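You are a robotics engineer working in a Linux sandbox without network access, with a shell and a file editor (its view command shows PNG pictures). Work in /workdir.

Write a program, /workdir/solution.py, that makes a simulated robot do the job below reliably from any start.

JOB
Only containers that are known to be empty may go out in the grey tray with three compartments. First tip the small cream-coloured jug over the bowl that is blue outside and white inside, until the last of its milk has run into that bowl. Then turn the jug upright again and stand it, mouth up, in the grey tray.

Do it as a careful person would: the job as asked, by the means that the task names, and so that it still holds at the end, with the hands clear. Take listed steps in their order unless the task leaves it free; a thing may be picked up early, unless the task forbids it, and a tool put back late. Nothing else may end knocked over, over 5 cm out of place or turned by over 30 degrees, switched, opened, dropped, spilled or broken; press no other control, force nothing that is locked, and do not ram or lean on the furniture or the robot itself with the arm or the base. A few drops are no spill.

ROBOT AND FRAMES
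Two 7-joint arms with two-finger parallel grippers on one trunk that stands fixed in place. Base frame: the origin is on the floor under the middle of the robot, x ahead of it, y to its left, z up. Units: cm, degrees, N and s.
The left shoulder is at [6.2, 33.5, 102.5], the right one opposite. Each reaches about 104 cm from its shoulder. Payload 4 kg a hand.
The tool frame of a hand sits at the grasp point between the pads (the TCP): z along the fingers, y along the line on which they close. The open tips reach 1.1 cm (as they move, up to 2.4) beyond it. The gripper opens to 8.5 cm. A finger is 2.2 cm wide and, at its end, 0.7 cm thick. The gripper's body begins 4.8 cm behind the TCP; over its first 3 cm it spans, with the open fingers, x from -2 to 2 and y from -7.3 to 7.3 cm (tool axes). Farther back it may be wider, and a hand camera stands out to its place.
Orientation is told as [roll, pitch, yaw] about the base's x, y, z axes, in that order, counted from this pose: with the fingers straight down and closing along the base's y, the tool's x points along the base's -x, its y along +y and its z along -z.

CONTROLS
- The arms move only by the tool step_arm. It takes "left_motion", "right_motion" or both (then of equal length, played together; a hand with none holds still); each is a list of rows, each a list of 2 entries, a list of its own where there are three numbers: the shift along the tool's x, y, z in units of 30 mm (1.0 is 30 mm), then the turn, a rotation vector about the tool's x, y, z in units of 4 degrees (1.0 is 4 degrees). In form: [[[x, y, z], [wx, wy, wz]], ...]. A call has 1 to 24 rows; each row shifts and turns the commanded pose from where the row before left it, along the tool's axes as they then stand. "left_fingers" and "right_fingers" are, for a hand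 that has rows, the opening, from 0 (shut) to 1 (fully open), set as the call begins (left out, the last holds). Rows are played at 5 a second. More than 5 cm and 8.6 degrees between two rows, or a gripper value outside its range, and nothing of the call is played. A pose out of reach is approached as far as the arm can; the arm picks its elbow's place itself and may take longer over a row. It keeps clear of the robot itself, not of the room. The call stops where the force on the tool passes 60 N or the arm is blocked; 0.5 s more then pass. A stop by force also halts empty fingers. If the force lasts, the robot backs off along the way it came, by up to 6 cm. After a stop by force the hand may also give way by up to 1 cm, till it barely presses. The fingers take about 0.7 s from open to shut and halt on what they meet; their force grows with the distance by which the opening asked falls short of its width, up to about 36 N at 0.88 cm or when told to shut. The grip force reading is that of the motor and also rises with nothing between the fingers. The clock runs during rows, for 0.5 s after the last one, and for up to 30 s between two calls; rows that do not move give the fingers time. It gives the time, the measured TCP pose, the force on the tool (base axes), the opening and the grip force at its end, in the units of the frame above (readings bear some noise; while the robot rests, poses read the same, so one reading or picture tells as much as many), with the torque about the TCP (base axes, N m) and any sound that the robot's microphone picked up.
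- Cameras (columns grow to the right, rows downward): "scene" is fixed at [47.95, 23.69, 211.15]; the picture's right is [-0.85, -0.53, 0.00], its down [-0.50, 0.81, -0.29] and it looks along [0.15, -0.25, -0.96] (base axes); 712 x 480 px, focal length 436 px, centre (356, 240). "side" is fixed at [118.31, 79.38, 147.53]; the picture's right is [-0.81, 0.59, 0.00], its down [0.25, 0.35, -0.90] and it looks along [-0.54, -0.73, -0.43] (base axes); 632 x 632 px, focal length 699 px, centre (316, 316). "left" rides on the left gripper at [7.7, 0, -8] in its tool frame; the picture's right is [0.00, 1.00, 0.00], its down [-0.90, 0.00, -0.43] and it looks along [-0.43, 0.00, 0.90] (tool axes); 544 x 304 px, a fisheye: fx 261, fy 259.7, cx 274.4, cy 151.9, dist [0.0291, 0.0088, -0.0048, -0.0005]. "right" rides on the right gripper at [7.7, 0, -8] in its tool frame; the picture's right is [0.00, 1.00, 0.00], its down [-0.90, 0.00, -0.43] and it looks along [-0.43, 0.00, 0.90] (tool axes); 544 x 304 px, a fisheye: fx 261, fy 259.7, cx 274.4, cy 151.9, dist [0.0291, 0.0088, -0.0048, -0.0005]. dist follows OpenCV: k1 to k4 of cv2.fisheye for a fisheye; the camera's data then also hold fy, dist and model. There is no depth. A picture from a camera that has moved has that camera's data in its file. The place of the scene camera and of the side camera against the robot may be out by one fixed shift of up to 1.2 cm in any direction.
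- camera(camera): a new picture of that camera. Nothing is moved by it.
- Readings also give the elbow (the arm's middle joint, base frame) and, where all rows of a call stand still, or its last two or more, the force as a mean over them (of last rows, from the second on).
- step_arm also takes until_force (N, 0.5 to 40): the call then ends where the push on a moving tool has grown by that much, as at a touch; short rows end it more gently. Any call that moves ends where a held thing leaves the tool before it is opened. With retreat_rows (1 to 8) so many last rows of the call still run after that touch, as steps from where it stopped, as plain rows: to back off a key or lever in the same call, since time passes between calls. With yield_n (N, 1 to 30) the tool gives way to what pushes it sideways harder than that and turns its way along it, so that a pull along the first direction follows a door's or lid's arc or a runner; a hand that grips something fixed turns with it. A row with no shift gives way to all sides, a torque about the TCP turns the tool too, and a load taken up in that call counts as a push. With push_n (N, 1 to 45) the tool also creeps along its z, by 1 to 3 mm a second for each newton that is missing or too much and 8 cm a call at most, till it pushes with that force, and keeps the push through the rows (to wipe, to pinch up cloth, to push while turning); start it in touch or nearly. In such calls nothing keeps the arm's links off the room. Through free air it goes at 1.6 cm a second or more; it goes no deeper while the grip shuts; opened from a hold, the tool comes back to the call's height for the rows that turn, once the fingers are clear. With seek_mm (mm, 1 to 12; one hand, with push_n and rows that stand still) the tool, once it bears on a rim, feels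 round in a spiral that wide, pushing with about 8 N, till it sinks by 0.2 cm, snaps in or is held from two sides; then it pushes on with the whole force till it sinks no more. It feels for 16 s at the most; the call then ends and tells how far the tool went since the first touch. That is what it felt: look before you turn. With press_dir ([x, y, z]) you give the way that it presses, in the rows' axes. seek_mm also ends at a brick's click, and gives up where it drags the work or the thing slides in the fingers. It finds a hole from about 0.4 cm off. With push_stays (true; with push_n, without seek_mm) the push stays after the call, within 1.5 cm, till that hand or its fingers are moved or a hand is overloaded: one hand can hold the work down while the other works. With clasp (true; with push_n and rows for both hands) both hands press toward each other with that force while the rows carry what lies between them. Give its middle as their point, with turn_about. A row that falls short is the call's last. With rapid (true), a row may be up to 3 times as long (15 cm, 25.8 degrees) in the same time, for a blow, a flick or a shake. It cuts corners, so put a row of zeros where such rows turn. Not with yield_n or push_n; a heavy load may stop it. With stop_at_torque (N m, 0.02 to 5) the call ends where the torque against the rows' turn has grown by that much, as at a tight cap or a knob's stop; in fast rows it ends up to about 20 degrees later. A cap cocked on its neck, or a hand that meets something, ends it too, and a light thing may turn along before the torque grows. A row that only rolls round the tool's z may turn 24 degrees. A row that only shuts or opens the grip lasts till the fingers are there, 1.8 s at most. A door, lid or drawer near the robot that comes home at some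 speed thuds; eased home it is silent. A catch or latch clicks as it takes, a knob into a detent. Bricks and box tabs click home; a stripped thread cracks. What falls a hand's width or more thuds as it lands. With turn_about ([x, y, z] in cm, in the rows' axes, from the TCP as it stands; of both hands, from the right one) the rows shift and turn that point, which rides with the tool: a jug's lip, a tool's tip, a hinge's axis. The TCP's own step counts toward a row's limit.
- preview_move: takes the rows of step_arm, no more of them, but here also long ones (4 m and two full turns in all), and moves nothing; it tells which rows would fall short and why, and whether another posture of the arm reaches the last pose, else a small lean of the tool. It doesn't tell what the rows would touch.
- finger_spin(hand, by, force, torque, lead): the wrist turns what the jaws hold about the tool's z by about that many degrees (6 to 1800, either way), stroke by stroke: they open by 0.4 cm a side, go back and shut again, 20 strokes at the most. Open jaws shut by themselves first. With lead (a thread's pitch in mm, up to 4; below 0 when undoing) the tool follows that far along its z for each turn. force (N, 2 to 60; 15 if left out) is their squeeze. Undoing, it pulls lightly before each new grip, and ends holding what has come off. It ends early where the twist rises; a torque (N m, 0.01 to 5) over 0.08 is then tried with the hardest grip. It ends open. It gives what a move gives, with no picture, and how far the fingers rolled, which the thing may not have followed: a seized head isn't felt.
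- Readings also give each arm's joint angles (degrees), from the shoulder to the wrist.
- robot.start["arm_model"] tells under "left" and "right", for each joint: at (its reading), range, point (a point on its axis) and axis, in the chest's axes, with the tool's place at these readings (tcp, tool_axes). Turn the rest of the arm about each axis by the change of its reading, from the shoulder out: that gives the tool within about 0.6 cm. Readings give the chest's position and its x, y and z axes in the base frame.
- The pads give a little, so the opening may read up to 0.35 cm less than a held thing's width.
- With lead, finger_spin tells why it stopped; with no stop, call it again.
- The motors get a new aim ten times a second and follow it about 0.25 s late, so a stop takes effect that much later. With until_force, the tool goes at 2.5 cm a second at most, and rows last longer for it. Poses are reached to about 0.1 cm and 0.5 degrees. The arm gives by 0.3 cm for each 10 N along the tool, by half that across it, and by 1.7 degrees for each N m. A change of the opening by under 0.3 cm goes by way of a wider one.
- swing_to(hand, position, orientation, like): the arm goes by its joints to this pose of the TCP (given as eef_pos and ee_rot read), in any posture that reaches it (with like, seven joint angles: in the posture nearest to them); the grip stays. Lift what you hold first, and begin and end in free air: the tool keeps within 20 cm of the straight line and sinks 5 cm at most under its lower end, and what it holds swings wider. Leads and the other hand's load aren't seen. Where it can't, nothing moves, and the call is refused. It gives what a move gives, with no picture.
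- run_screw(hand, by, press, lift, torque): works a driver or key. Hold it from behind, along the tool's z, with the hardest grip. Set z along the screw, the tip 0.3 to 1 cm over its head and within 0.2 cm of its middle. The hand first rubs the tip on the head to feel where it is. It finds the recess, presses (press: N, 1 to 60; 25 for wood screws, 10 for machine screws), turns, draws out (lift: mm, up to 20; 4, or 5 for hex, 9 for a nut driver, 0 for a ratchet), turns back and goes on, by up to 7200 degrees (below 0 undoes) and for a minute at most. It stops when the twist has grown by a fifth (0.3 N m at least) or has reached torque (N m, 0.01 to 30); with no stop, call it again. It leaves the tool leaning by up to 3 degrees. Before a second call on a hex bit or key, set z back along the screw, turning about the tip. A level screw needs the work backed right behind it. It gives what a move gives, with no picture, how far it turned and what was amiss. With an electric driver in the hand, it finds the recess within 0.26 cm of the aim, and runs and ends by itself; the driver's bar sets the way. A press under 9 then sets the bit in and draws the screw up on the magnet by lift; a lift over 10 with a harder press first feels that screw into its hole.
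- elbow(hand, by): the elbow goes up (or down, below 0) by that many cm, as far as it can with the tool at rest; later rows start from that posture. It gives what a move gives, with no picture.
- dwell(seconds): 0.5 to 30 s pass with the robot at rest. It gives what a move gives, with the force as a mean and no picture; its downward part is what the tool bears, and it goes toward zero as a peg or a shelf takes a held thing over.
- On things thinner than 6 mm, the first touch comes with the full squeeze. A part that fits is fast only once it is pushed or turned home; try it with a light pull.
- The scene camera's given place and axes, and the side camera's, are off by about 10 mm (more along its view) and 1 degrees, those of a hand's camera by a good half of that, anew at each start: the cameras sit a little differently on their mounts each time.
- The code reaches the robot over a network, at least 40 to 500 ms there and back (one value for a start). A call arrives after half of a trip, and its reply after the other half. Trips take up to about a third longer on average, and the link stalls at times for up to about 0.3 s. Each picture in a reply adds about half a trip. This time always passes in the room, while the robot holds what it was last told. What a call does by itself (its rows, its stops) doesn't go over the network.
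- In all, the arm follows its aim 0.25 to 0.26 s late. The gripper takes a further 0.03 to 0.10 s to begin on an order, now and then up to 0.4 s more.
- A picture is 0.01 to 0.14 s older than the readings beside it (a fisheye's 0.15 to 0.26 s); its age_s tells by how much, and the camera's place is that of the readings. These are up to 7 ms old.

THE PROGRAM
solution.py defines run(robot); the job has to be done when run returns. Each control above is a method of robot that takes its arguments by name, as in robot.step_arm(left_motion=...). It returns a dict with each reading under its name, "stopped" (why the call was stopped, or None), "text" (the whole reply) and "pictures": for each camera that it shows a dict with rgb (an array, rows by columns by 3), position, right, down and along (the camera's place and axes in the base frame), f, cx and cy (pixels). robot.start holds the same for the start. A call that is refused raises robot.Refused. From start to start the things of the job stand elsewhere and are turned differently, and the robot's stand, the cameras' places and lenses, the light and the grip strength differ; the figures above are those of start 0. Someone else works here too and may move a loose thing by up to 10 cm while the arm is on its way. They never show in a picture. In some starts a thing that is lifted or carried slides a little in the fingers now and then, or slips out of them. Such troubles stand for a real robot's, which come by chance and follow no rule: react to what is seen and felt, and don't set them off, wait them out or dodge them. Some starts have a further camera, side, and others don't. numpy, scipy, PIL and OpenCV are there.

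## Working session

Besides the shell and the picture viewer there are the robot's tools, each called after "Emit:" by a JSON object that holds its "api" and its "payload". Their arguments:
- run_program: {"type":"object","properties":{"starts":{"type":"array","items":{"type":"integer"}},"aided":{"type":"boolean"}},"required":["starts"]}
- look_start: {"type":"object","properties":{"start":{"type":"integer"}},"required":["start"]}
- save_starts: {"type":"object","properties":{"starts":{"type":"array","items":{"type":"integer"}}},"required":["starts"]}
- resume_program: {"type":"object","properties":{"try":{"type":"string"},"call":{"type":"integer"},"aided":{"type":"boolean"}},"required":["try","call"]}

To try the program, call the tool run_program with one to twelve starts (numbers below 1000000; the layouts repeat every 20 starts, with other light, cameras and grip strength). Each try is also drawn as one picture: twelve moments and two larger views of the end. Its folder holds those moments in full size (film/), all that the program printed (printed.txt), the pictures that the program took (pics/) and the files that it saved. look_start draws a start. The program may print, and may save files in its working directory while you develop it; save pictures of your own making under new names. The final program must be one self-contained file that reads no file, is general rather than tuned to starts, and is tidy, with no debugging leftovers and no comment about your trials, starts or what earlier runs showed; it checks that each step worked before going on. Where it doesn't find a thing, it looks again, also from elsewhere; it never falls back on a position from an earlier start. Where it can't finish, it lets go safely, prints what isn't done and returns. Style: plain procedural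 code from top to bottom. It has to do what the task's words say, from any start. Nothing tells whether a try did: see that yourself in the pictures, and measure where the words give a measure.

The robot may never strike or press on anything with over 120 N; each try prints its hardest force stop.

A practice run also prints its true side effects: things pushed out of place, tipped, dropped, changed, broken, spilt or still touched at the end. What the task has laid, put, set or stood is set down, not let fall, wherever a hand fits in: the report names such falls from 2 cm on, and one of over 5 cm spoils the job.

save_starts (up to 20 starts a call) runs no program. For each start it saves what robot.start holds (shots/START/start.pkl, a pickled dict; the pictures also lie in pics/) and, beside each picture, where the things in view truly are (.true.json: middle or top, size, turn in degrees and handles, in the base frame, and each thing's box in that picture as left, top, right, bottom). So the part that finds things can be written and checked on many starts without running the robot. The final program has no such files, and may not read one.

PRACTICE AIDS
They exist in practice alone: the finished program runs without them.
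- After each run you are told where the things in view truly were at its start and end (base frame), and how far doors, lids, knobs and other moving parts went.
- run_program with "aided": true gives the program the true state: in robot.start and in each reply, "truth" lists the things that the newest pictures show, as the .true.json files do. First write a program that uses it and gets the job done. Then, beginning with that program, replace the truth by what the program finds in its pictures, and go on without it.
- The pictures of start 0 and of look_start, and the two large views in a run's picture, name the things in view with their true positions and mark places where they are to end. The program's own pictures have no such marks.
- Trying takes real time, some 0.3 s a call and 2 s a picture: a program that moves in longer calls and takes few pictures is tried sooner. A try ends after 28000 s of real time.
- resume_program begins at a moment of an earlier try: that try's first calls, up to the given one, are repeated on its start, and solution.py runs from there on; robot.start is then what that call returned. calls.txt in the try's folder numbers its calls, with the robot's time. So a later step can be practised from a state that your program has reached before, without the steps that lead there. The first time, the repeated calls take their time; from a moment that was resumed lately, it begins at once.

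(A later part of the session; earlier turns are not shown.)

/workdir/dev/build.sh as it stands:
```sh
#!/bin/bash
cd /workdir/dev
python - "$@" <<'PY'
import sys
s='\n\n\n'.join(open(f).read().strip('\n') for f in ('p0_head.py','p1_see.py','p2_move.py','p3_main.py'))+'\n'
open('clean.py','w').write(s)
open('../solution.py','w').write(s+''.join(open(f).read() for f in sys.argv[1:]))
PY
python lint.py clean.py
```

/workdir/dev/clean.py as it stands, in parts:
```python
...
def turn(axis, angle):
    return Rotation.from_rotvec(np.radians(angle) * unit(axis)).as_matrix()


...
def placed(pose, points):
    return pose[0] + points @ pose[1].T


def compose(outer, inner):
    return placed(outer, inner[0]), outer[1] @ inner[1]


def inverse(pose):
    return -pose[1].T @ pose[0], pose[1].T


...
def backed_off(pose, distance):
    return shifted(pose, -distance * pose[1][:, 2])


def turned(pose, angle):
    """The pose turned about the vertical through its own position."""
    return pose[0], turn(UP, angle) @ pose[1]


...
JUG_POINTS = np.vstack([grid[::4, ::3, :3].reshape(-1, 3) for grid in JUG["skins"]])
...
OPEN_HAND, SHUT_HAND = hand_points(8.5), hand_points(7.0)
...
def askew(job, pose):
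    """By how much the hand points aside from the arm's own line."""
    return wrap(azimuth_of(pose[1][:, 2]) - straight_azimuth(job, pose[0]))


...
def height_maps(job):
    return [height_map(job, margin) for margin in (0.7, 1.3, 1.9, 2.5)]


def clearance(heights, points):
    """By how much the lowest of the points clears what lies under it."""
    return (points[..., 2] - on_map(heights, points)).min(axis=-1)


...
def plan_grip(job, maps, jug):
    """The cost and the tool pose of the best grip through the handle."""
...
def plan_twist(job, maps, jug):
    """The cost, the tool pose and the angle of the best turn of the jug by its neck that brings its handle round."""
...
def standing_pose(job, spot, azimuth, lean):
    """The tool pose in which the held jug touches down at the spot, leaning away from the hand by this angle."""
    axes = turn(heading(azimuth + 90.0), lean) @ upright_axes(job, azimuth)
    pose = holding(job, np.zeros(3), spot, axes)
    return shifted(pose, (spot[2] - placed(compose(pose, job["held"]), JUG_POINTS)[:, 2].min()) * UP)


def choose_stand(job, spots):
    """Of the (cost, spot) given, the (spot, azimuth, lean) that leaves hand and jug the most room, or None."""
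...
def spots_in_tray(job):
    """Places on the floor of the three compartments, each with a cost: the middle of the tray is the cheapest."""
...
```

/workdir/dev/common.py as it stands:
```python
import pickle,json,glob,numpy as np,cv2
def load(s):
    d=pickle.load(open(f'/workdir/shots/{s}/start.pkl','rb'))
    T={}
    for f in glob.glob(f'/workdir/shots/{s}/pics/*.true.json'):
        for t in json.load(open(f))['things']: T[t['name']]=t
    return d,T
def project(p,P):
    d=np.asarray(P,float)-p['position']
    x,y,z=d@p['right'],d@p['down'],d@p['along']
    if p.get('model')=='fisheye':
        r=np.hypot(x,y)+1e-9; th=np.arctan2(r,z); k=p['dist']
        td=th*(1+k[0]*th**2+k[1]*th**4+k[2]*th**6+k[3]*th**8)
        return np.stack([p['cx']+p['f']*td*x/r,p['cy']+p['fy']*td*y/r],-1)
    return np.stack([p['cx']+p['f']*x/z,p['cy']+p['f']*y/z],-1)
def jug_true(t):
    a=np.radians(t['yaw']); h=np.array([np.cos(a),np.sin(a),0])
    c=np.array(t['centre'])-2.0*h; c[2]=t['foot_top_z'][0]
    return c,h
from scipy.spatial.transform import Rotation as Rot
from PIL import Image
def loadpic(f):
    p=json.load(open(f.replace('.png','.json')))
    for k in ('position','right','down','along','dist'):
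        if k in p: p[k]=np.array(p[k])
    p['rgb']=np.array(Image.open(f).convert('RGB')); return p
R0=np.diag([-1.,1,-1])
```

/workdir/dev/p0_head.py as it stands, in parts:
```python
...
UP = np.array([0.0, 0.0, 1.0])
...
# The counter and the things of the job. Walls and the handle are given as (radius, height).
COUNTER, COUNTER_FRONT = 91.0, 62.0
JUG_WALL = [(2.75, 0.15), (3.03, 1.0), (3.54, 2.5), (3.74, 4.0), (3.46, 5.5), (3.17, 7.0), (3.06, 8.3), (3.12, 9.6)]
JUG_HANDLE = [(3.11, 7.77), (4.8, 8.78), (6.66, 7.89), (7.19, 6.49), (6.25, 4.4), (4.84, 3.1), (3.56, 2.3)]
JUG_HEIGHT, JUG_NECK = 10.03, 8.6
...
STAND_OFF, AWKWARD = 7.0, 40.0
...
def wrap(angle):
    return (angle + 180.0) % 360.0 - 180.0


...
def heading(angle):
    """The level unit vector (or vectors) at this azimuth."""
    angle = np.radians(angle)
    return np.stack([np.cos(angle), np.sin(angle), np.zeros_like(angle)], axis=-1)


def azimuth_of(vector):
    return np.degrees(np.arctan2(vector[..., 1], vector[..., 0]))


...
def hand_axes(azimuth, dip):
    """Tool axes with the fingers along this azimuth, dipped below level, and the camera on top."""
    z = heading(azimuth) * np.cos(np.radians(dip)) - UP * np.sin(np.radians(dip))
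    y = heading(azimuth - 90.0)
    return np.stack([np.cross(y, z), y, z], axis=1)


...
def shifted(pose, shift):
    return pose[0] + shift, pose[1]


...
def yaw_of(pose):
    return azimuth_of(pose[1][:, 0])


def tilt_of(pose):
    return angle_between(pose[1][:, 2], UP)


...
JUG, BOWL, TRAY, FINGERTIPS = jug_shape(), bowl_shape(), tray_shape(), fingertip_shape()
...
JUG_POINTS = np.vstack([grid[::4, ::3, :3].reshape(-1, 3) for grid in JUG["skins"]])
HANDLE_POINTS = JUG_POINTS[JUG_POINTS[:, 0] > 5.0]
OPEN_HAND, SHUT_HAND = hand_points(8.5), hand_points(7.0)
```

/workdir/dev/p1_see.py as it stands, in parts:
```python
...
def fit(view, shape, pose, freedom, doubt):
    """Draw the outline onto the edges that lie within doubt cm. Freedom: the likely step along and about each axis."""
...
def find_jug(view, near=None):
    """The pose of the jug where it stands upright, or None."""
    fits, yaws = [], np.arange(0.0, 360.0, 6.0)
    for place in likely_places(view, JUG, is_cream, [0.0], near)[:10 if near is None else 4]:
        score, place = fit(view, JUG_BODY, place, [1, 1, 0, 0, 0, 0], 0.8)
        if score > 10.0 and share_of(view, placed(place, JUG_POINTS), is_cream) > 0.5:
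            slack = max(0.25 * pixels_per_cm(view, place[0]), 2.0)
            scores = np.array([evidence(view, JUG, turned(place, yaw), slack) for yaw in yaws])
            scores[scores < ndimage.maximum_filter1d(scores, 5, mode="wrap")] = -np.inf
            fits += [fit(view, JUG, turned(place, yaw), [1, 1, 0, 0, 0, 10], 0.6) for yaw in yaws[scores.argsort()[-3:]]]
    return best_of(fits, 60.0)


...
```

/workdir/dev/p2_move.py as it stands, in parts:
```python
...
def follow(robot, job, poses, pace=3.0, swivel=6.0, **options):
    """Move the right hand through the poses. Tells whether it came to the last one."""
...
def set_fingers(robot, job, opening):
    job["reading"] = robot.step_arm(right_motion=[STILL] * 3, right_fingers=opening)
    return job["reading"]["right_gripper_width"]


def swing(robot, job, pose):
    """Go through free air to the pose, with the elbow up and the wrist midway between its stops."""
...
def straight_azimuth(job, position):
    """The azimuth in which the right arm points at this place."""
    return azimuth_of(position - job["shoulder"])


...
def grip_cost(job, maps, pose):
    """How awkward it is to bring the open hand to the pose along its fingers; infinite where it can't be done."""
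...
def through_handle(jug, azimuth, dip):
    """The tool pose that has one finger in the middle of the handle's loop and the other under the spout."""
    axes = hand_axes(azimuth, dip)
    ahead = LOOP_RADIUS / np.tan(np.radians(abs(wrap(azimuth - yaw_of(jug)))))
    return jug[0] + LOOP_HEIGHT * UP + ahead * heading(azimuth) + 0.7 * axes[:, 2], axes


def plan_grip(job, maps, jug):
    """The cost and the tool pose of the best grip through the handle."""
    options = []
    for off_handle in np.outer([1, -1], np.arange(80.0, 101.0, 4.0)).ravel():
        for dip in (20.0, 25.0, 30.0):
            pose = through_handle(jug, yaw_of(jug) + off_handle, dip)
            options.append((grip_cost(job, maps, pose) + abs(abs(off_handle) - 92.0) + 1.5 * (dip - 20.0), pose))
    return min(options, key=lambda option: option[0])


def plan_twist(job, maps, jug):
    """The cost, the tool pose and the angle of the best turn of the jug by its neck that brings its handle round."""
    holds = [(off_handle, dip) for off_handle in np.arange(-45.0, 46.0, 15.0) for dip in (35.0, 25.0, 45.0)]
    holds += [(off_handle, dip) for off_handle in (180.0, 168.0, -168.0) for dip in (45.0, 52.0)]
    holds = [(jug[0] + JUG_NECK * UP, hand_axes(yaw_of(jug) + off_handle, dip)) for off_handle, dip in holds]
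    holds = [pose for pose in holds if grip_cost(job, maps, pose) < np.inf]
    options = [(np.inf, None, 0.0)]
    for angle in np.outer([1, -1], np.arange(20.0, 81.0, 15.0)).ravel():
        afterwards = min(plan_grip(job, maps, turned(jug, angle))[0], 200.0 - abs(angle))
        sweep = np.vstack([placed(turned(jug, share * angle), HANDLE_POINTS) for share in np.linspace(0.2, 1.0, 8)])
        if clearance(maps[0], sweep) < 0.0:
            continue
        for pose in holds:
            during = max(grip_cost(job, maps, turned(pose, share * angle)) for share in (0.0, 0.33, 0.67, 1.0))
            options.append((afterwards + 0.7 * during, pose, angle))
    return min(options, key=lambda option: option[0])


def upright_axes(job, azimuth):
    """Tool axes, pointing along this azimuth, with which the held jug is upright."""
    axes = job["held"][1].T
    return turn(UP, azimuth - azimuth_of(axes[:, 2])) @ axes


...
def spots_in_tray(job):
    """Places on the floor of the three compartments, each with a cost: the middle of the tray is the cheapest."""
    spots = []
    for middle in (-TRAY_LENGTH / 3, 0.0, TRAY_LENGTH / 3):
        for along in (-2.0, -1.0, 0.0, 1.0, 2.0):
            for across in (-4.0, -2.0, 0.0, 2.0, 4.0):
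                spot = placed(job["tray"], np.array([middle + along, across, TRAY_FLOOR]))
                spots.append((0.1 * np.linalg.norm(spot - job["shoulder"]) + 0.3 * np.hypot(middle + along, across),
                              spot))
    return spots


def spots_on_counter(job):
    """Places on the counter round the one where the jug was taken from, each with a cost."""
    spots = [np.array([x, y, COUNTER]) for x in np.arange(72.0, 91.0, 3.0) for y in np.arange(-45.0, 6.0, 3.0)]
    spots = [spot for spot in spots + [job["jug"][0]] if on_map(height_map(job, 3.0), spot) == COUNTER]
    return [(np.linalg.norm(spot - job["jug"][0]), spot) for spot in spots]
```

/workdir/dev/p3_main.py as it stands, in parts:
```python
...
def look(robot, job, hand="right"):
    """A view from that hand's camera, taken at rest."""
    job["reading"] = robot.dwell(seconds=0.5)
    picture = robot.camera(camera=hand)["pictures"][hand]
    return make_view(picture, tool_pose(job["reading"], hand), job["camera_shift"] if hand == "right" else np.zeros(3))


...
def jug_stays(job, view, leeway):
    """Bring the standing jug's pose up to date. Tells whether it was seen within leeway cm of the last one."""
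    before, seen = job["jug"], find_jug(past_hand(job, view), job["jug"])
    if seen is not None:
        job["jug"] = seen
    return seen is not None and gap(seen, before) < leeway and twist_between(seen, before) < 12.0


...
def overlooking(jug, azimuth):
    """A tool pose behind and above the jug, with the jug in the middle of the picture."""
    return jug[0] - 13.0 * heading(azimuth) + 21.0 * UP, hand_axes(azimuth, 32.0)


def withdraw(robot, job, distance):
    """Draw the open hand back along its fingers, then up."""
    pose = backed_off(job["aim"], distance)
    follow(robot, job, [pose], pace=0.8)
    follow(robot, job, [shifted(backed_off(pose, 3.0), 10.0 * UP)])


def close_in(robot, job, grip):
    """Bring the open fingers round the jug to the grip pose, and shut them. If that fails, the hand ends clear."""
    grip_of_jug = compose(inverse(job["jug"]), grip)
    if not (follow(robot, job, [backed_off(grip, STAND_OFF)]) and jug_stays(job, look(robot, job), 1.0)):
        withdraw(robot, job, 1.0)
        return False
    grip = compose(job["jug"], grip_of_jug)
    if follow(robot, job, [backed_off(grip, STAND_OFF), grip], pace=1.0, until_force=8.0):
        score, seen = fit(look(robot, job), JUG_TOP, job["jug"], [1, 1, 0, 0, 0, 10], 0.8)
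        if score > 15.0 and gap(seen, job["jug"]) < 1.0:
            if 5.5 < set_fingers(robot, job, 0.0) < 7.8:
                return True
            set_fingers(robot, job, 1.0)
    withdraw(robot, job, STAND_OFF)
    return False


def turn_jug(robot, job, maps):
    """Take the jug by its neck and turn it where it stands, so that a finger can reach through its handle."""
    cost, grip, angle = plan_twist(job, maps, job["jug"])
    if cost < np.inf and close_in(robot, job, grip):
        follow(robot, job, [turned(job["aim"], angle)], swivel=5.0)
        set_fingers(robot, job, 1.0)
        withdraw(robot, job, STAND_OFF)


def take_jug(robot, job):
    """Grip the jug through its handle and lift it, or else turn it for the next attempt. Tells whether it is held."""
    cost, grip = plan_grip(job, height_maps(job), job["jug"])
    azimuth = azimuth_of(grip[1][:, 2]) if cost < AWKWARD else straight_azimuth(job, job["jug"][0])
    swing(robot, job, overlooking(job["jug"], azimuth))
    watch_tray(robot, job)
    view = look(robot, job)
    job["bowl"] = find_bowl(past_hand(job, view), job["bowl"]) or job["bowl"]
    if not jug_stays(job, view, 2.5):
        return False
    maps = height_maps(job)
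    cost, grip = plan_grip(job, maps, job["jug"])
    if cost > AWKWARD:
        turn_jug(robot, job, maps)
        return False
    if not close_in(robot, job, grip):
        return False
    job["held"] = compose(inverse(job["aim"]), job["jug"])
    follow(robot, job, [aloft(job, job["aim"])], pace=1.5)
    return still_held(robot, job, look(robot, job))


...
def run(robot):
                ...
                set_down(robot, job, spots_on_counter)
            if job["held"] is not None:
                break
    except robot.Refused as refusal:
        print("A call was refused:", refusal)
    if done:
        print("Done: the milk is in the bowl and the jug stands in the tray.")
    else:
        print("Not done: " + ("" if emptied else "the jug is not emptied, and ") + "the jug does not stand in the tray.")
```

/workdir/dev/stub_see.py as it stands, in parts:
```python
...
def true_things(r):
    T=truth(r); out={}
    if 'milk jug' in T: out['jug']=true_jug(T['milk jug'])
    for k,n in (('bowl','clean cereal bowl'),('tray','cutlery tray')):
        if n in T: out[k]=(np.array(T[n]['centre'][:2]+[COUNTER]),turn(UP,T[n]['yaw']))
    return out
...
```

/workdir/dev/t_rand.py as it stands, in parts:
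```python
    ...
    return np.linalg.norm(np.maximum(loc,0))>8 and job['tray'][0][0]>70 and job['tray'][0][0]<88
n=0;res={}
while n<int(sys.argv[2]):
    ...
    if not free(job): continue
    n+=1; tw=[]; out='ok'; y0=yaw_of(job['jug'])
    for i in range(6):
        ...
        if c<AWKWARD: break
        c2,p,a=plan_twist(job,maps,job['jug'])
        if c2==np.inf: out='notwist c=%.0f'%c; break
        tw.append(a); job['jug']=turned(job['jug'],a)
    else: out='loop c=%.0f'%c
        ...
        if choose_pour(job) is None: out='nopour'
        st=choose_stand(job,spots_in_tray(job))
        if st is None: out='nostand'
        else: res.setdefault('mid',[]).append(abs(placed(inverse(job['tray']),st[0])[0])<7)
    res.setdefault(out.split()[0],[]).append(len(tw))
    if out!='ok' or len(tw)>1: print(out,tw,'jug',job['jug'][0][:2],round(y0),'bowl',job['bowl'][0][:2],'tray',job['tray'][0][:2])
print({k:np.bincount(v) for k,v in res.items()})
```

```bash
cd /workdir/dev; cat > t_mid.py <<'EOF'
import time,sys
from common import load
exec(open('clean.py').read()+open('stub_see.py').read())
np.set_printoptions(precision=1,suppress=True,linewidth=200)
for s in range(20):
    job=true_things({'truth':list(load(s)[1].values())}); job['shoulder']=np.array([6.27,-33.47,102.48])
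    maps=height_maps(job); c,g=plan_grip(job,maps,job['jug'])
    if c>40: job['jug']=turned(job['jug'],plan_twist(job,maps,job['jug'])[2]); c,g=plan_grip(job,maps,job['jug'])
    out=[]
    for pitch in (0,15):
        job['held']=compose((np.zeros(3),turn(np.array([0,1.,0]),-pitch)),compose(inverse(g),job['jug']))
        S=spots_in_tray(job)
        for spots in (S,S[25:50]):
            st=choose_stand(job,spots)
            if st is None: out.append(None); continue
            p=standing_pose(job,*st); J=placed(compose(p,job['held']),JUG_POINTS); H=placed(p,OPEN_HAND)
            out.append('%s off%3.0f lean%2.0f room %d w%.0f'%(np.round(st[0]-job['tray'][0])[:2].astype(int),askew(job,p),st[2],sum(clearance(h,J)>-0.1 and clearance(h,H)>0.5 for h in maps),np.linalg.norm(backed_off(p,31)[0]-job['shoulder'])))
    print(s,job['tray'][0][:2],out)
EOF
python t_mid.py
```

```text
0 [80. 30.] ['[  2 -17] off-20 lean 0 room 4 w63', '[-2 -2] off 20 lean 0 room 2 w69', '[  4 -16] off-20 lean 5 room 4 w64', '[-2  1] off  0 lean15 room 3 w70']
1 [80. 25.] ['[2 1] off-10 lean 0 room 3 w69', '[2 1] off-10 lean 0 room 3 w69', '[0 1] off-10 lean15 room 4 w68', '[0 1] off-10 lean15 room 4 w68']
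2 [73.4  7.6] ['[2 1] off-10 lean 0 room 4 w53', '[2 1] off-10 lean 0 room 4 w53', '[4 1] off-10 lean 5 room 4 w54', '[4 1] off-10 lean 5 room 4 w54']
3 [80. 20.] ['[2 1] off-20 lean 0 room 4 w67', '[2 1] off-20 lean 0 room 4 w67', '[4 0] off-20 lean 5 room 4 w67', '[4 0] off-20 lean 5 room 4 w67']
4 [80. 30.] ['[  2 -15] off-10 lean 0 room 4 w62', '[-2 -2] off 20 lean 0 room 2 w69', '[  4 -15] off-10 lean 5 room 4 w63', '[-2  1] off  0 lean15 room 3 w70']
5 [81.1 25.8] ['[2 1] off-10 lean 0 room 3 w70', '[2 1] off-10 lean 0 room 3 w70', '[  5 -15] off-10 lean 5 room 4 w62', '[0 1] off-10 lean15 room 4 w70']
6 [76.2 28.5] ['[-2 -2] off 20 lean 0 room 3 w65', '[-2 -2] off 20 lean 0 room 3 w65', '[0 0] off-20 lean15 room 4 w69', '[0 0] off-20 lean15 room 4 w69']
7 [80. 20.] ['[2 1] off-20 lean 0 room 4 w67', '[2 1] off-20 lean 0 room 4 w67', '[4 0] off-20 lean 5 room 4 w67', '[4 0] off-20 lean 5 room 4 w67']
8 [80. 30.] ['[  2 -15] off-10 lean 0 room 4 w62', '[-2 -2] off 20 lean 0 room 2 w69', '[  4 -15] off-10 lean 5 room 4 w63', '[-2  1] off  0 lean15 room 3 w70']
9 [80. 25.] ['[ 0 -2] off 30 lean 0 room 3 w70', '[ 0 -2] off 30 lean 0 room 3 w70', '[4 0] off-20 lean 5 room 3 w70', '[4 0] off-20 lean 5 room 3 w70']
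10 [85. 30.] ['[  2 -17] off-20 lean 0 room 4 w67', None, '[  4 -16] off-20 lean 5 room 4 w69', None]
11 [80. 25.] ['[ 0 -2] off 30 lean 0 room 3 w70', '[ 0 -2] off 30 lean 0 room 3 w70', '[4 0] off-20 lean 5 room 3 w70', '[4 0] off-20 lean 5 room 3 w70']
12 [80. 20.] ['[4 1] off-20 lean 0 room 4 w68', '[4 1] off-20 lean 0 room 4 w68', '[4 1] off-20 lean 5 room 4 w67', '[4 1] off-20 lean 5 room 4 w67']
13 [85. 25.] ['[  2 -15] off-10 lean 0 room 4 w64', '[-2 -2] off 20 lean 0 room 1 w69', '[  4 -15] off-10 lean 5 room 4 w65', '[0 2] off  0 lean 5 room 1 w70']
14 [80. 20.] ['[2 1] off-20 lean 0 room 4 w67', '[2 1] off-20 lean 0 room 4 w67', '[4 0] off-20 lean 5 room 4 w67', '[4 0] off-20 lean 5 room 4 w67']
15 [85. 25.] ['[  2 -15] off-10 lean 0 room 4 w64', '[-2 -2] off 20 lean 0 room 1 w69', '[  4 -15] off-10 lean 5 room 4 w65', '[0 2] off  0 lean 5 room 1 w70']
16 [78.7 33.4] ['[  4 -16] off-20 lean 0 room 4 w65', '[-2 -2] off 20 lean 0 room 1 w70', '[  6 -16] off-20 lean 5 room 4 w66', '[0 2] off -0 lean 5 room 1 w70']
17 [80. 30.] ['[  2 -15] off-10 lean 0 room 4 w62', '[-2 -2] off 20 lean 0 room 2 w69', '[  4 -15] off-10 lean 5 room 4 w63', '[-2  1] off  0 lean15 room 3 w70']
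18 [80. 30.] ['[  2 -15] off-10 lean 0 room 4 w63', '[0 0] off-10 lean 0 room 1 w70', '[  4 -15] off-10 lean 5 room 4 w63', '[0 1] off-10 lean 5 room 1 w69']
19 [80. 20.] ['[ 2 -1] off-30 lean 0 room 4 w69', '[ 2 -1] off-30 lean 0 room 4 w69', '[4 0] off-20 lean 5 room 4 w67', '[4 0] off-20 lean 5 room 4 w67']
```

```bash
cd /workdir/dev; python - <<'EOF'
s=open('p2_move.py').read()
old=s[s.index("def plan_twist("):s.index("def upright_axes")]
new='''def neck_holds(job, maps, jug):
    """The tool poses in which the fingers can close on the jug's neck, from the spout's side or over the handle."""
    ways = [(off_handle, dip) for off_handle in np.arange(-45.0, 46.0, 15.0) for dip in (35.0, 25.0, 45.0)]
    ways += [(off_handle, dip) for off_handle in np.arange(150.0, 211.0, 15.0) for dip in (45.0, 52.0)]
    holds = [(jug[0] + JUG_NECK * UP, hand_axes(yaw_of(jug) + off_handle, dip)) for off_handle, dip in ways]
    return [pose for pose in holds if grip_cost(job, maps, pose) < np.inf]


def plan_shuffle(job, maps, jug):
    """How to turn the jug by its neck, and if need be slide it, so that it can then be gripped through its handle.

    Gives the cost, the tool pose for the neck, the shift and the angle.
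    """
    holds, options = neck_holds(job, maps, jug), [(np.inf, None, None, None)]
    for shift in [np.zeros(3), *(7.0 * heading(np.array([180.0, -135.0, 135.0, -90.0, 90.0, 0.0])))]:
        if min(option[0] for option in options) < 1.5 * AWKWARD:
            break
        if shift.any() and not FREE_X[0] <= (jug[0] + shift)[0] <= FREE_X[1]:
            continue
        for angle in (0.0, *np.outer([1, -1], np.arange(20.0, 81.0, 15.0)).ravel()):
            steps = [(share * shift, share * angle) for share in np.linspace(0.2, 1.0, 5)]
            jugs = [turned(shifted(jug, step), part) for step, part in steps]
            if min(clearance(maps[0], placed(pose, JUG_POINTS)) for pose in jugs) < -0.1:
                continue
            afterwards = min(plan_grip(job, maps, jugs[-1])[0], 200.0 - abs(angle) + 2.0 * jugs[-1][0][0] - 160.0)
            for hold in holds:
                during = max(grip_cost(job, maps, turned(shifted(hold, step), part)) for step, part in steps[::2])
                options.append((afterwards + 0.7 * during, hold, shift, angle))
    return min(options, key=lambda option: option[0])


'''
s=s.replace(old,new)
s=s.replace('''        for dip in (20.0, 25.0, 30.0):
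            pose = through_handle(jug, yaw_of(jug) + off_handle, dip)
            options.append((grip_cost(job, maps, pose) + abs(abs(off_handle) - 92.0) + 1.5 * (dip - 20.0), pose))
''','''        for dip, rise, penalty in ((20.0, 0.0, 0.0), (25.0, 0.0, 7.0), (30.0, 0.0, 15.0), (20.0, 0.45, 15.0)):
            pose = shifted(through_handle(jug, yaw_of(jug) + off_handle, dip), rise * UP)
            options.append((grip_cost(job, maps, pose) + abs(abs(off_handle) - 92.0) + penalty, pose))
''')
s=s.replace("0.3 * np.hypot(middle + along, across),\n                              spot))","0.15 * np.hypot(middle + along, across),\n                              spot))")
s=s.replace("for x in np.arange(72.0, 91.0, 3.0) for y","for x in np.arange(*FREE_X, 3.0) for y")
open('p2_move.py','w').write(s)
s=open('p0_head.py').read()
s=s.replace('''HANDLE_POINTS = JUG_POINTS[JUG_POINTS[:, 0] > 5.0]
''','').replace('''COUNTER, COUNTER_FRONT = 91.0, 62.0
''','''COUNTER, COUNTER_FRONT, FREE_X = 91.0, 62.0, (73.0, 89.0)
''')
open('p0_head.py','w').write(s)
s=open('p3_main.py').read()
old=s[s.index("def turn_jug("):s.index("def take_jug")]
new='''def shuffle_jug(robot, job, maps):
    """Take the jug by its neck and move it on the counter, so that a finger can reach through its handle."""
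    cost, hold, shift, angle = plan_shuffle(job, maps, job["jug"])
    if cost < np.inf and close_in(robot, job, hold):
        follow(robot, job, [turned(shifted(job["aim"], shift), angle)], pace=0.6, swivel=5.0)
        set_fingers(robot, job, 1.0)
        withdraw(robot, job, STAND_OFF)


'''
s=s.replace(old,new).replace("turn_jug(","shuffle_jug(").replace("score > 15.0 and","score > 13.0 and")
open('p3_main.py','w').write(s)
s=open('t_rand.py').read()
s=s.replace("c2,p,a=plan_twist(job,maps,job['jug'])","t0=time.time(); c2,p,sh,a=plan_shuffle(job,maps,job['jug']); TM.append(time.time()-t0)").replace("tw.append(a); job['jug']=turned(job['jug'],a)","tw.append((int(a),int(sh[0]),int(sh[1]),round(c2),round(wrap(azimuth_of(p[1][:,2])-yaw_of(job['jug']))))); job['jug']=turned(shifted(job['jug'],sh),a)").replace("n=0;res={}","n=0;res={};TM=[]")
s=s.replace("if out!='ok' or len(tw)>1:","if out!='ok' or len(tw)>1 or (tw and (tw[0][1] or tw[0][2])):").replace("'jug',job['jug'][0][:2]","'jug',j0[:2]").replace("y0=yaw_of(job['jug'])","y0=yaw_of(job['jug']); j0=job['jug'][0]")
s=s.replace("        st=choose_stand(job,spots_in_tray(job))\n","        st=choose_stand(job,spots_in_tray(job)) if n%5==0 else [job['tray'][0]]\n")
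s+="print('time',np.median(TM),max(TM))\n"
open('t_rand.py','w').write(s)
EOF
sed -i 's/turn_jug/shuffle_jug/' shadow.py; bash build.sh shadow.py
export OMP_NUM_THREADS=1 OPENBLAS_NUM_THREADS=1; time (python t_rand.py 1 150 > /tmp/r1.txt & python t_rand.py 2 150; wait; cat /tmp/r1.txt)
```

```text
undefined: [] unused: []
long lines: [392, 965] lines 965
notwist c=inf [] jug [92.7 -5.9] -132 bowl [ 78.7 -28.2] tray [80. 25.]
ok [(50, -7, 0, 27, 165)] jug [ 93.3 -12.3] -165 bowl [ 77.6 -43.1] tray [80. 20.]
notwist c=inf [] jug [ 94.1 -14.1] 144 bowl [ 91.7 -27.9] tray [73.4  7.6]
{'mid': array([ 17, 131]), 'ok': array([101,  47]), 'notwist': array([2])}
time 0.9726591110229492 1.5934982299804688
loop c=46 [(0, 0, 0, 50, 165), (0, 0, 0, 50, 165), (0, 0, 0, 50, 165), (0, 0, 0, 50, 165), (0, 0, 0, 50, 165), (0, 0, 0, 50, 165)] jug [ 80.8 -14.4] -136 bowl [ 78.7 -28.2] tray [80. 25.]
ok [(0, 0, 7, 19, 150)] jug [ 76.  -19.8] -88 bowl [ 68.5 -31.4] tray [80. 30.]
notwist c=45 [] jug [ 89.1 -11. ] 123 bowl [ 83.6 -27.3] tray [80. 20.]
ok [(35, -7, 0, 19, 150)] jug [ 93.3 -12.3] -138 bowl [ 84.  -40.4] tray [80. 20.]
ok [(50, -7, 0, 24, 165)] jug [ 93.3 -12.3] -158 bowl [ 86.5 -43.9] tray [75.3 21.1]
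ok [(35, -7, 0, 18, 150)] jug [ 93.3 -12.3] -130 bowl [ 86.5 -43.9] tray [73.8 21.5]
{'mid': array([ 22, 126]), 'ok': array([98, 50]), 'loop': array([0, 0, 0, 0, 0, 0, 1]), 'notwist': array([1])}
time 0.8769035339355469 1.8989450931549072
real	1m56.261s
user	3m34.816s
sys	0m6.236s
```

```bash
cd /workdir/dev; python - <<'EOF'
s=open('p2_move.py').read()
s=s.replace("200.0 - abs(angle) + 2.0 * jugs[-1][0][0] - 160.0)","200.0 - abs(angle))").replace("for dip in (45.0, 52.0)]","for dip in (45.0, 52.0, 40.0)]")
open('p2_move.py','w').write(s)
s=open('p3_main.py').read()
old=s[s.index("def shuffle_jug("):s.index("def take_jug")]
new='''def shuffle_jug(robot, job, hold, shift, angle):
    """Take the jug by its neck and move it on the counter, so that a finger can reach through its handle."""
    if close_in(robot, job, hold):
        follow(robot, job, [turned(shifted(job["aim"], shift), angle)], pace=0.6, swivel=5.0)
        set_fingers(robot, job, 1.0)
        withdraw(robot, job, STAND_OFF)


'''
s=s.replace(old,new)
s=s.replace('''        shuffle_jug(robot, job, maps)
        return False
    if not close_in(robot, job, grip):
''','''        other_cost, *shuffle = plan_shuffle(job, maps, job["jug"])
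        if other_cost < cost:
            shuffle_jug(robot, job, *shuffle)
            return False
    if cost == np.inf or not close_in(robot, job, grip):
''')
s=s.replace('''    else:
        print("Not done: " + ("" if emptied else "the jug is not emptied, and ") + "the jug does not stand in the tray.")
''','''    elif emptied:
        print("Not done: the jug is emptied, but it was not seen standing in the tray.")
    else:
        print("Not done: the jug is neither emptied into the bowl nor standing in the tray.")
''')
open('p3_main.py','w').write(s)
s=open('p1_see.py').read()
s=s.replace('''            fits += [fit(view, JUG, turned(place, yaw), [1, 1, 0, 0, 0, 10], 0.6) for yaw in yaws[scores.argsort()[-3:]]]
''','''            for yaw in yaws[scores.argsort()[-3:]]:
                fits.append(fit(view, JUG, turned(place, yaw), [1, 1, 0, 0, 0, 10], 0.6))
''')
open('p1_see.py','w').write(s)
EOF
cat > scen1.py <<'EOF'
# scenario: forced slide by the neck; stale bowl and tray estimates
take0=take_jug; ST={'n':0}
def take_jug(robot,job):
    ST['n']+=1; rng=np.random.default_rng(int(job['jug'][0][0]*1000))
    if ST['n']==1:
        swing(robot,job,overlooking(job['jug'],straight_azimuth(job,job['jug'][0]))); jug_stays(job,look(robot,job),2.5)
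        maps=height_maps(job); jug=job['jug']; best=None
        for hold in neck_holds(job,maps,jug):
            for shift in 7*heading(np.array([180.,-90,90,0,135,-135])):
                for angle in (30.,-30.):
                    steps=[(s*shift,s*angle) for s in np.linspace(0.2,1,5)]
                    if not 73<(jug[0]+shift)[0]<89 or min(clearance(maps[1],placed(turned(shifted(jug,a),b),JUG_POINTS)) for a,b in steps)<-0.1: continue
                    if max(grip_cost(job,maps,turned(shifted(hold,a),b)) for a,b in steps)==np.inf: continue
                    off=abs(wrap(azimuth_of(hold[1][:,2])-yaw_of(jug))); c=abs(off-150)+tilt_of(hold)+rng.uniform(0,3)
                    if best is None or c<best[0]: best=(c,hold,shift,angle,off)
        if best: print('FORCED',best[2:],tilt_of(best[1])-90); shuffle_jug(robot,job,*best[1:4]); return False
    ok=take0(robot,job)
    if ok:
        for k in('bowl','tray'):
            d=heading(rng.uniform(0,360))*rng.uniform(4,10); print('FAKE',k,np.round(d,1)); job[k]=shifted(job[k],d)
    return ok
EOF
bash build.sh shadow.py scen1.py; python - <<'EOF'
from common import load
for s in range(20):
    T=load(s)[1]; print(s,T['milk jug']['centre'][:2],T['milk jug']['yaw'],T['clean cereal bowl']['centre'][:2],end=' | ')
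EOF
```

```text
undefined: [] unused: []
long lines: [] lines 969
0 [88.9, -5.3] 93.0 [74.2, -37.0] | 1 [84.9, -8.5] -71.0 [78.7, -28.2] | 2 [93.4, -9.6] -87.0 [91.7, -27.9] | 3 [89.0, -13.0] -94.0 [85.6, -35.5] | 4 [89.0, -4.1] -38.0 [72.4, -31.6] | 5 [78.2, -11.8] -128.0 [76.1, -42.0] | 6 [67.7, -7.9] 96.0 [78.4, -35.9] | 7 [93.4, -14.3] -87.0 [86.5, -43.9] | 8 [88.5, -21.1] -63.0 [83.6, -40.6] | 9 [74.0, -11.5] 87.0 [78.6, -39.1] | 10 [78.1, -11.2] 149.0 [92.9, -39.1] | 11 [72.6, -11.0] -155.0 [68.8, -40.0] | 12 [91.4, -11.4] -79.0 [80.1, -46.7] | 13 [86.8, -8.3] -34.0 [79.8, -45.0] | 14 [74.8, -25.0] -108.0 [76.3, -52.6] | 15 [73.7, -9.2] -52.0 [86.9, -38.4] | 16 [81.1, -8.2] 147.0 [81.0, -37.5] | 17 [69.5, -9.5] -90.0 [70.1, -29.6] | 18 [78.0, -20.2] -11.0 [70.8, -39.4] | 19 [81.7, -12.4] 110.0 [72.9, -47.3] | 
```

Emit:
{"api": "run_program", "payload": {"starts": [30,36,25,24,32,39], "aided": true}}

```text
start 30: the program ran to its end; ended at 278 s after 131 calls; force stops 0; side effects: none; picture: runs/012_start30/film.png
truly, at the start (base frame, cm): milk jug middle [78.1, -11.2, 96.0], turned 150.0 degrees; clean cereal bowl middle [92.9, -39.1, 94.4], turned -83.0 degrees; cutlery tray middle [85.0, 30.0, 93.2], turned -90.0 degrees
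truly, at the end (base frame, cm): milk jug middle [78.0, -5.2, 96.0], turned 179.0 degrees; clean cereal bowl middle [92.9, -39.1, 94.4], turned -83.0 degrees; cutlery tray middle [85.0, 30.0, 93.2], turned -90.0 degrees
truly, parts that move: left rack release button slides from 0 (shut) to 3 (open) mm: -0 at the start, -0 to -0 on the way, -0 at the end; cutlery drawer slides from 0 (shut) to 420 (open) mm: 0 at the start, 0 to 0 on the way, 0 at the end; left folding tine row turns from 0 (shut) to 68 (open) degrees: 0 at the start, 0 to 0 on the way, 0 at the end
Not done: the jug is neither emptied into the bowl nor standing in the tray.

start 36: the program ran to its end; ended at 186 s after 82 calls; force stops 0; side effects: none; picture: runs/012_start36/film.png
truly, at the start (base frame, cm): milk jug middle [81.1, -8.2, 96.0], turned 147.0 degrees; clean cereal bowl middle [81.0, -37.5, 94.4], turned 122.0 degrees; cutlery tray middle [78.7, 33.4, 93.0], turned 96.0 degrees
truly, at the end (base frame, cm): milk jug middle [83.7, 19.1, 96.3], turned 111.0 degrees; clean cereal bowl middle [81.0, -37.5, 94.4], turned 122.0 degrees; cutlery tray middle [78.7, 33.4, 93.0], turned 96.0 degrees
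truly, parts that move: left rack release button slides from 0 (shut) to 3 (open) mm: -0 at the start, -0 to -0 on the way, -0 at the end; cutlery drawer slides from 0 (shut) to 420 (open) mm: 0 at the start, 0 to 0 on the way, 0 at the end; left folding tine row turns from 0 (shut) to 68 (open) degrees: 0 at the start, 0 to 0 on the way, 0 at the end; bowl drawer slides from 0 (shut) to 420 (open) mm: 0 at the start, 0 to 0 on the way, 0 at the end
Done: the milk is in the bowl and the jug stands in the tray.

start 25: the program ran to its end; ended at 266 s after 126 calls; force stops 0; side effects: none; picture: runs/012_start25/film.png
truly, at the start (base frame, cm): milk jug middle [78.2, -11.8, 96.0], turned -128.0 degrees; clean cereal bowl middle [76.1, -42.0, 94.4], turned -50.0 degrees; cutlery tray middle [81.1, 25.8, 93.0], turned 92.0 degrees
truly, at the end (base frame, cm): milk jug middle [77.7, -3.9, 96.0], turned -158.0 degrees; clean cereal bowl middle [76.1, -42.0, 94.4], turned -50.0 degrees; cutlery tray middle [81.1, 25.8, 93.0], turned 92.0 degrees
truly, parts that move: left rack release button slides from 0 (shut) to 3 (open) mm: -0 at the start, -0 to -0 on the way, -0 at the end; cutlery drawer slides from 0 (shut) to 420 (open) mm: 0 at the start, 0 to 0 on the way, 0 at the end
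Not done: the jug is neither emptied into the bowl nor standing in the tray.

start 24: the program ran to its end; ended at 219 s after 103 calls; force stops 0; side effects: none; picture: runs/012_start24/film.png
truly, at the start (base frame, cm): milk jug middle [89.0, -4.1, 96.0], turned -38.0 degrees; clean cereal bowl middle [72.4, -31.6, 94.4], turned -138.0 degrees; cutlery tray middle [80.0, 30.0, 93.2], turned -90.0 degrees
truly, at the end (base frame, cm): milk jug middle [82.4, 13.7, 96.3], turned -70.0 degrees; clean cereal bowl middle [72.4, -31.6, 94.4], turned -138.0 degrees; cutlery tray middle [80.0, 30.0, 93.2], turned -90.0 degrees
truly, parts that move: cutlery drawer slides from 0 (shut) to 420 (open) mm: 0 at the start, 0 to 0 on the way, 0 at the end; left rack release button slides from 0 (shut) to 3 (open) mm: -0 at the start, -0 to -0 on the way, -0 at the end; left folding tine row turns from 0 (shut) to 68 (open) degrees: 0 at the start, 0 to 0 on the way, 0 at the end; bowl drawer slides from 0 (shut) to 420 (open) mm: 0 at the start, 0 to 0 on the way, 0 at the end
Done: the milk is in the bowl and the jug stands in the tray.

start 32: the program ran to its end; ended at 189 s after 85 calls; force stops 0; side effects: none; picture: runs/012_start32/film.png
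truly, at the start (base frame, cm): milk jug middle [91.4, -11.4, 96.0], turned -79.0 degrees; clean cereal bowl middle [80.1, -46.7, 94.4], turned 19.0 degrees; cutlery tray middle [80.0, 20.0, 93.2], turned -90.0 degrees
truly, at the end (base frame, cm): milk jug middle [84.5, 17.4, 96.4], turned -73.0 degrees; clean cereal bowl middle [80.1, -46.7, 94.4], turned 19.0 degrees; cutlery tray middle [80.0, 20.0, 93.2], turned -90.0 degrees
truly, parts that move: cutlery drawer slides from 0 (shut) to 420 (open) mm: 0 at the start, 0 to 0 on the way, 0 at the end; bowl drawer slides from 0 (shut) to 420 (open) mm: 0 at the start, 0 to 0 on the way, 0 at the end; left folding tine row turns from 0 (shut) to 68 (open) degrees: 0 at the start, 0 to 0 on the way, 0 at the end; top kitchen unit drawer slides from 0 (shut) to 573 (open) mm: 0 at the start, 0 to 0 on the way, 0 at the end; left rack release button slides from 0 (shut) to 3 (open) mm: -0 at the start, -0 to -0 on the way, -0 at the end
Done: the milk is in the bowl and the jug stands in the tray.

start 39: the program ran to its end; ended at 194 s after 92 calls; force stops 0; side effects: none; picture: runs/012_start39/film.png
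truly, at the start (base frame, cm): milk jug middle [81.7, -12.4, 96.0], turned 110.0 degrees; clean cereal bowl middle [72.9, -47.3, 94.4], turned -73.0 degrees; cutlery tray middle [80.0, 20.0, 93.2], turned -90.0 degrees
truly, at the end (base frame, cm): milk jug middle [83.8, 21.0, 96.5], turned 97.0 degrees; clean cereal bowl middle [72.9, -47.3, 94.4], turned -73.0 degrees; cutlery tray middle [80.0, 20.0, 93.2], turned -90.0 degrees
truly, parts that move: cutlery drawer slides from 0 (shut) to 420 (open) mm: 0 at the start, 0 to 0 on the way, 0 at the end; left rack release button slides from 0 (shut) to 3 (open) mm: -0 at the start, -0 to -0 on the way, -0 at the end; bowl drawer slides from 0 (shut) to 420 (open) mm: 0 at the start, 0 to 0 on the way, 0 at the end; left folding tine row turns from 0 (shut) to 68 (open) degrees: 0 at the start, 0 to 0 on the way, 0 at the end; top kitchen unit drawer slides from 0 (shut) to 573 (open) mm: 0 at the start, 0 to 0 on the way, 0 at the end
Done: the milk is in the bowl and the jug stands in the tray.
```

```bash
cd /workdir/runs; c(){ sed 's/ g=[0-9]*//; s/ fz=.*//; s/  */ /g' $1/notes.txt | grep -v '^<' ; }; c 012_start30 | sed -n '6,62p'; echo ======; c 012_start25 | sed -n '6,58p'
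```

```text
> survey
 2 right t=28 w=8.53 q=[-22 -18 -53 112 33 32 -57] ez=142
 find_jug 130/39/81 err [0.64 0.39] 0
 find_bowl 71/-99/-99 err [ 1.71 -0.1 ] 0
 find_tray 77/54/-99 err [0.26 0.8 ] 1
 3 left t=33 w=8.53 q=[-22 -18 -53 112 33 32 -57] ez=142
 find_tray 75/44/-99 err [0.2 0.44] 0
 4 right t=39 w=8.53 q=[ 14 14 -2 104 3 4 -2] ez=143
 find_jug 140/-99/78 err [0.14 0.26] 1
FORCED (array([4.2862638e-16, 7.0000000e+00, 0.0000000e+00]), 30.0, np.float64(149.99999999999997)) 40.0
> shuffle_jug
>> close_in
 5 right t=44 w=8.53 q=[ 45 33 34 88 0 16 -24] ez=137
 find_jug 90/-99/48 err [-0.01 0.1 ] 0
 6 right t=50 w=8.53 q=[ 39 42 29 81 -2 14 -23] ez=134
> survey
 7 right t=68 w=8.53 q=[-22 -18 -53 112 33 32 -57] ez=142
MOVED jug [0.2 7. 0. ] 29
 find_jug 110/35/80 err [0.49 0.41] 1
 find_bowl 70/-99/-99 err [ 1.69 -0.11] 0
 find_tray 77/51/-99 err [0.24 0.71] 1
 8 left t=74 w=8.53 q=[-22 -18 -53 112 33 32 -57] ez=142
 find_tray 77/45/-99 err [0.2 0.44] 0
> take_jug
 9 left t=81 w=8.53 q=[ 19 17 -2 100 4 5 -4] ez=143
 find_tray 75/51/-99 err [0.17 0.43] 0
 10 right t=84 w=8.53 q=[ 19 17 -2 100 4 5 -4] ez=143
 find_bowl 61/-20/-99 err [0.84 0.27] 0
 find_jug 123/-99/76 err [0.1 0.21] 1
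>> shuffle_jug
>>> close_in
 11 right t=90 w=8.53 q=[ 6 35 -18 76 2 26 12] ez=137
 find_jug 33/-99/19 NONE
> survey
 12 right t=100 w=8.53 q=[-22 -18 -53 112 33 32 -58] ez=143
 find_jug 108/44/79 err [0.5 0.47] 1
 find_bowl 68/-99/-99 err [ 1.74 -0.13] 0
 find_tray 78/53/-99 err [0.31 0.79] 1
 13 left t=104 w=8.53 q=[-22 -18 -53 112 33 32 -58] ez=142
 find_tray 75/51/-99 err [0.18 0.44] 0
> take_jug
 14 left t=112 w=8.53 q=[ 19 17 -2 100 7 5 -6] ez=143
 find_tray 76/51/-99 err [0.18 0.44] 0
 15 right t=115 w=8.53 q=[ 19 17 -2 100 7 5 -6] ez=143
 find_bowl 61/-99/-99 err [0.84 0.28] 0
 find_jug 129/-99/81 err [0.11 0.22] 1
>> shuffle_jug
>>> close_in
 16 right t=121 w=8.53 q=[ 6 35 -18 76 2 25 12] ez=137
 find_jug 28/-99/19 NONE
> survey
 17 right t=130 w=8.53 q=[-22 -18 -53 112 33 32 -57] ez=142
 find_jug 107/40/76 err [0.46 0.46] 1
 find_bowl 68/-99/-99 err [ 1.71 -0.06] 0
 find_tray 77/53/-99 err [0.25 0.76] 1
 18 left t=136 w=8.53 q=[-22 -18 -53 112 33 32 -57] ez=142
 find_tray 76/45/-99 err [0.19 0.44] 0
======
> survey
 2 right t=26 w=8.52 q=[-21 -18 -53 112 35 33 -59] ez=143
 find_jug 131/34/81 err [ 0.54 -0.16] 1
 find_bowl 80/-99/-99 err [ 0.9 -0.61] 0
 find_tray 76/51/-99 err [ 0.47 -0.07] 0
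 3 left t=32 w=8.52 q=[-21 -18 -53 112 35 33 -59] ez=143
 find_tray 75/46/-99 err [1.55 0.55] 0
 4 right t=38 w=8.52 q=[ 13 14 -4 104 1 4 0] ez=144
 find_jug 136/-99/81 err [ 0.15 -0.05] 0
FORCED (array([4.2862638e-16, 7.0000000e+00, 0.0000000e+00]), -30.0, np.float64(150.0)) 40.0
> shuffle_jug
>> close_in
 5 right t=43 w=8.52 q=[ 5 30 -14 90 2 11 7] ez=139
 find_jug 81/-99/32 err [-0.04 -0.04] 1
 6 right t=49 w=8.52 q=[ 8 39 -11 82 2 10 6] ez=135
> survey
 7 right t=66 w=8.49 q=[-21 -18 -52 112 35 32 -59] ez=142
MOVED jug [0.1 7.1 0. ] -30
 find_jug 89/48/80 err [ 0.54 -0.05] -10
 find_bowl 80/-99/-99 err [ 0.9 -0.58] 0
 find_tray 67/48/-99 err [ 0.53 -0.05] 0
 8 left t=71 w=8.49 q=[-21 -18 -52 112 35 32 -59] ez=142
 find_tray 75/44/-99 err [1.55 0.56] 0
> take_jug
 9 left t=78 w=8.49 q=[18 18 -4 99 5 5 -3] ez=143
 find_tray 75/44/-99 err [1.55 0.56] 0
 10 right t=81 w=8.49 q=[18 18 -4 99 5 5 -3] ez=143
 find_bowl 22/-20/-99 err [ 0.27 -0.18] 0
 find_jug 126/18/80 err [0.16 0.02] 0
>> shuffle_jug
>>> close_in
 11 right t=86 w=8.49 q=[ 54 44 39 65 2 41 -41] ez=132
 find_jug 42/-99/24 NONE
> survey
 12 right t=96 w=8.49 q=[-21 -18 -53 112 35 33 -60] ez=142
 find_jug 95/52/87 err [ 0.53 -0.02] -9
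 find_bowl 83/-99/-99 err [ 0.87 -0.61] 0
 find_tray 66/48/-99 err [ 0.54 -0.04] 0
 13 left t=102 w=8.49 q=[-21 -18 -53 112 35 33 -60] ez=142
 find_tray 74/45/-99 err [1.56 0.56] 0
> take_jug
 14 left t=108 w=8.49 q=[17 18 -6 99 8 6 -7] ez=143
 find_tray 75/44/-99 err [1.56 0.56] 0
 15 right t=111 w=8.49 q=[17 18 -6 99 8 6 -7] ez=143
 find_bowl 22/-11/-99 err [ 0.22 -0.14] 0
 find_jug 123/19/74 err [0.16 0.04] 0
>> shuffle_jug
>>> close_in
 16 right t=116 w=8.49 q=[ -2 39 -31 73 9 29 15] ez=135
 find_jug 19/-99/17 NONE
> survey
 17 right t=126 w=8.49 q=[-21 -18 -53 112 34 32 -58] ez=142
 find_jug 88/52/82 err [0.55 0. ] -10
```

```bash
cd /workdir/runs; for s in 36 24 32 39; do echo == $s; sed 's/ q=\[[^]]*\]//; s/ fz=.*//; s/  */ /g' 012_start$s/notes.txt | grep -E 'FORCED|FAKE|SHORT|NONE|MOVED|REFUSED|^>+ (shuffle|aim|survey|set_down|let_go)|close_in False' | tr '\n' ';' | cut -c1-900; echo; done; sed 's/ q=\[[^]]*\]//; s/ fz=.*//; s/  */ /g' 012_start39/notes.txt | sed -n '/FAKE/,$p' | grep -v '^<'
```

```text
== 36
> survey;FORCED (array([-7.00000000e+00, 8.57252759e-16, 0.00000000e+00]), 30.0, np.float64(150.00000000000003)) 40.0;> shuffle_jug; find_jug none NONE;<< close_in False;> survey; find_bowl none NONE;FAKE bowl [-4.9 0. 0. ];FAKE tray [ 2.8 -3.7 0. ];>> aim_at_bowl;>>> survey;> set_down; SHORT [0.1 0.2 0.9] 0 [ 45 67 9 54 -60 -31 46];>> let_go;> survey;

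== 24
> survey;FORCED (array([-4.94974747, -4.94974747, 0. ]), -30.0, np.float64(45.0)) 25.00000000000003;> shuffle_jug;> survey;MOVED jug [-4.9 -4.9 0. ] -30;FAKE bowl [-4. 6.7 0. ];FAKE tray [-7.5 -1.8 0. ];>> aim_at_bowl;>>> survey; find_bowl none NONE; find_bowl none NONE;> set_down; find_tray 39/25/-99 NONE;>> survey; find_tray 22/15/-99 NONE; find_tray 24/21/-99 NONE; SHORT [ 0.2 -0.1 1. ] 0 [ 37 58 0 64 -52 -17 46];>> let_go;> survey;

== 32
> survey;FAKE bowl [-1.3 -5.8 0. ];FAKE tray [-5. 3.8 0. ];>> aim_at_bowl;>>> survey;> set_down; find_tray 43/21/-99 NONE;>> survey; find_tray 21/-99/-99 NONE; find_tray 5/-99/-99 NONE; find_tray none NONE; SHORT [-0. -0. 1.] 0 [ 42 69 -1 49 -56 -34 46];>> let_go;> survey;

== 39
> survey;FORCED (array([-4.94974747, 4.94974747, 0. ]), 30.0, np.float64(150.0)) 40.0;> shuffle_jug;> survey;MOVED jug [-5.1 4.9 0. ] 29; find_bowl none NONE;FAKE bowl [ 2.1 -4.1 0. ];FAKE tray [-4.7 0.4 0. ];>> aim_at_bowl;>>> survey;> set_down; find_tray 41/24/-99 NONE;>> survey; find_tray none NONE; SHORT [0.1 0.1 1.2] 0 [-122 -94 -56 36 -84 40 -38];>> let_go;> survey;

FAKE bowl [ 2.1 -4.1 0. ]
FAKE tray [-4.7 0.4 0. ]
> pour
>> aim_at_bowl
 14 right t=101 w=6.99 g=32 ez=121
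 find_held_jug 67/18/-99 err [-0.02 -0.08 -0.14] [1 1 0] tilt 55 tcp [ 0.1 -0.4 6.1]
 find_bowl 10/-99/-99 err [ 0.13 -0.03] 0
>>> survey
 15 right t=110 w=6.99 g=32 ez=144
 find_bowl 83/4/-99 err [0.48 0.06] 0
 16 right t=118 w=6.99 g=32 ez=136
 find_held_jug 60/15/9 err [-0.05 -0.06 -0.07] [3 1 0] tilt 56 tcp [ 0.1 -0.5 6.1]
 find_bowl 14/-6/-99 err [ 0.22 -0. ] 0
 weight [0.1, 0.1, -2.6]
 17 right t=130 w=6.99 g=32 ez=130
 find_held_jug 55/27/26 err [-0.17 -0.17 -0.17] [4 0 0] tilt 133 tcp [ 0.2 -0.4 6.2]
> set_down
 18 right t=149 w=6.99 g=32 ez=109
 find_held_jug 61/25/16 err [-0.05 -0.09 -0.12] [3 0 0] tilt 4 tcp [ 0.1 -0.5 6. ]
 19 left t=150 w=6.99 g=32 ez=109
 find_tray 41/24/-99 NONE
>> survey
 20 right t=159 w=6.99 g=32 ez=116
 find_tray 66/65/-99 err [-0.37 15.6 ] -0
 21 right t=169 w=6.99 g=32 ez=102
 find_held_jug 59/21/-99 err [ 0.04 -0.05 -0.16] [4 0 1] tilt 4 tcp [ 0.1 -0.4 6.1]
 22 left t=170 w=6.99 g=32 ez=102
 find_tray none NONE
 STOP step_arm stopped in row 21 (right hand): the force on the tool changed by as much as was asked; the commanded
 SHORT [0.1 0.1 1.2] 0 [-122 -94 -56 36 -84 40 -38]
>> let_go
 23 right t=181 w=8.54 g=0 ez=99
 find_held_jug 67/-99/23 err [-0.03 -0.1 0.09] [1 0 1] tilt 0 tcp [ 0.1 -0.2 6.2]
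> survey
 24 right t=194 w=8.54 g=0 ez=142
 find_jug 108/56/81 err [0.12 0.6 ] 6
 find_bowl 91/-99/-99 err [0.32 0.18] 0
 find_tray 80/46/-99 err [-0.32 0.18] 0
Done: the milk is in the bowl and the jug stands in the tray.
```

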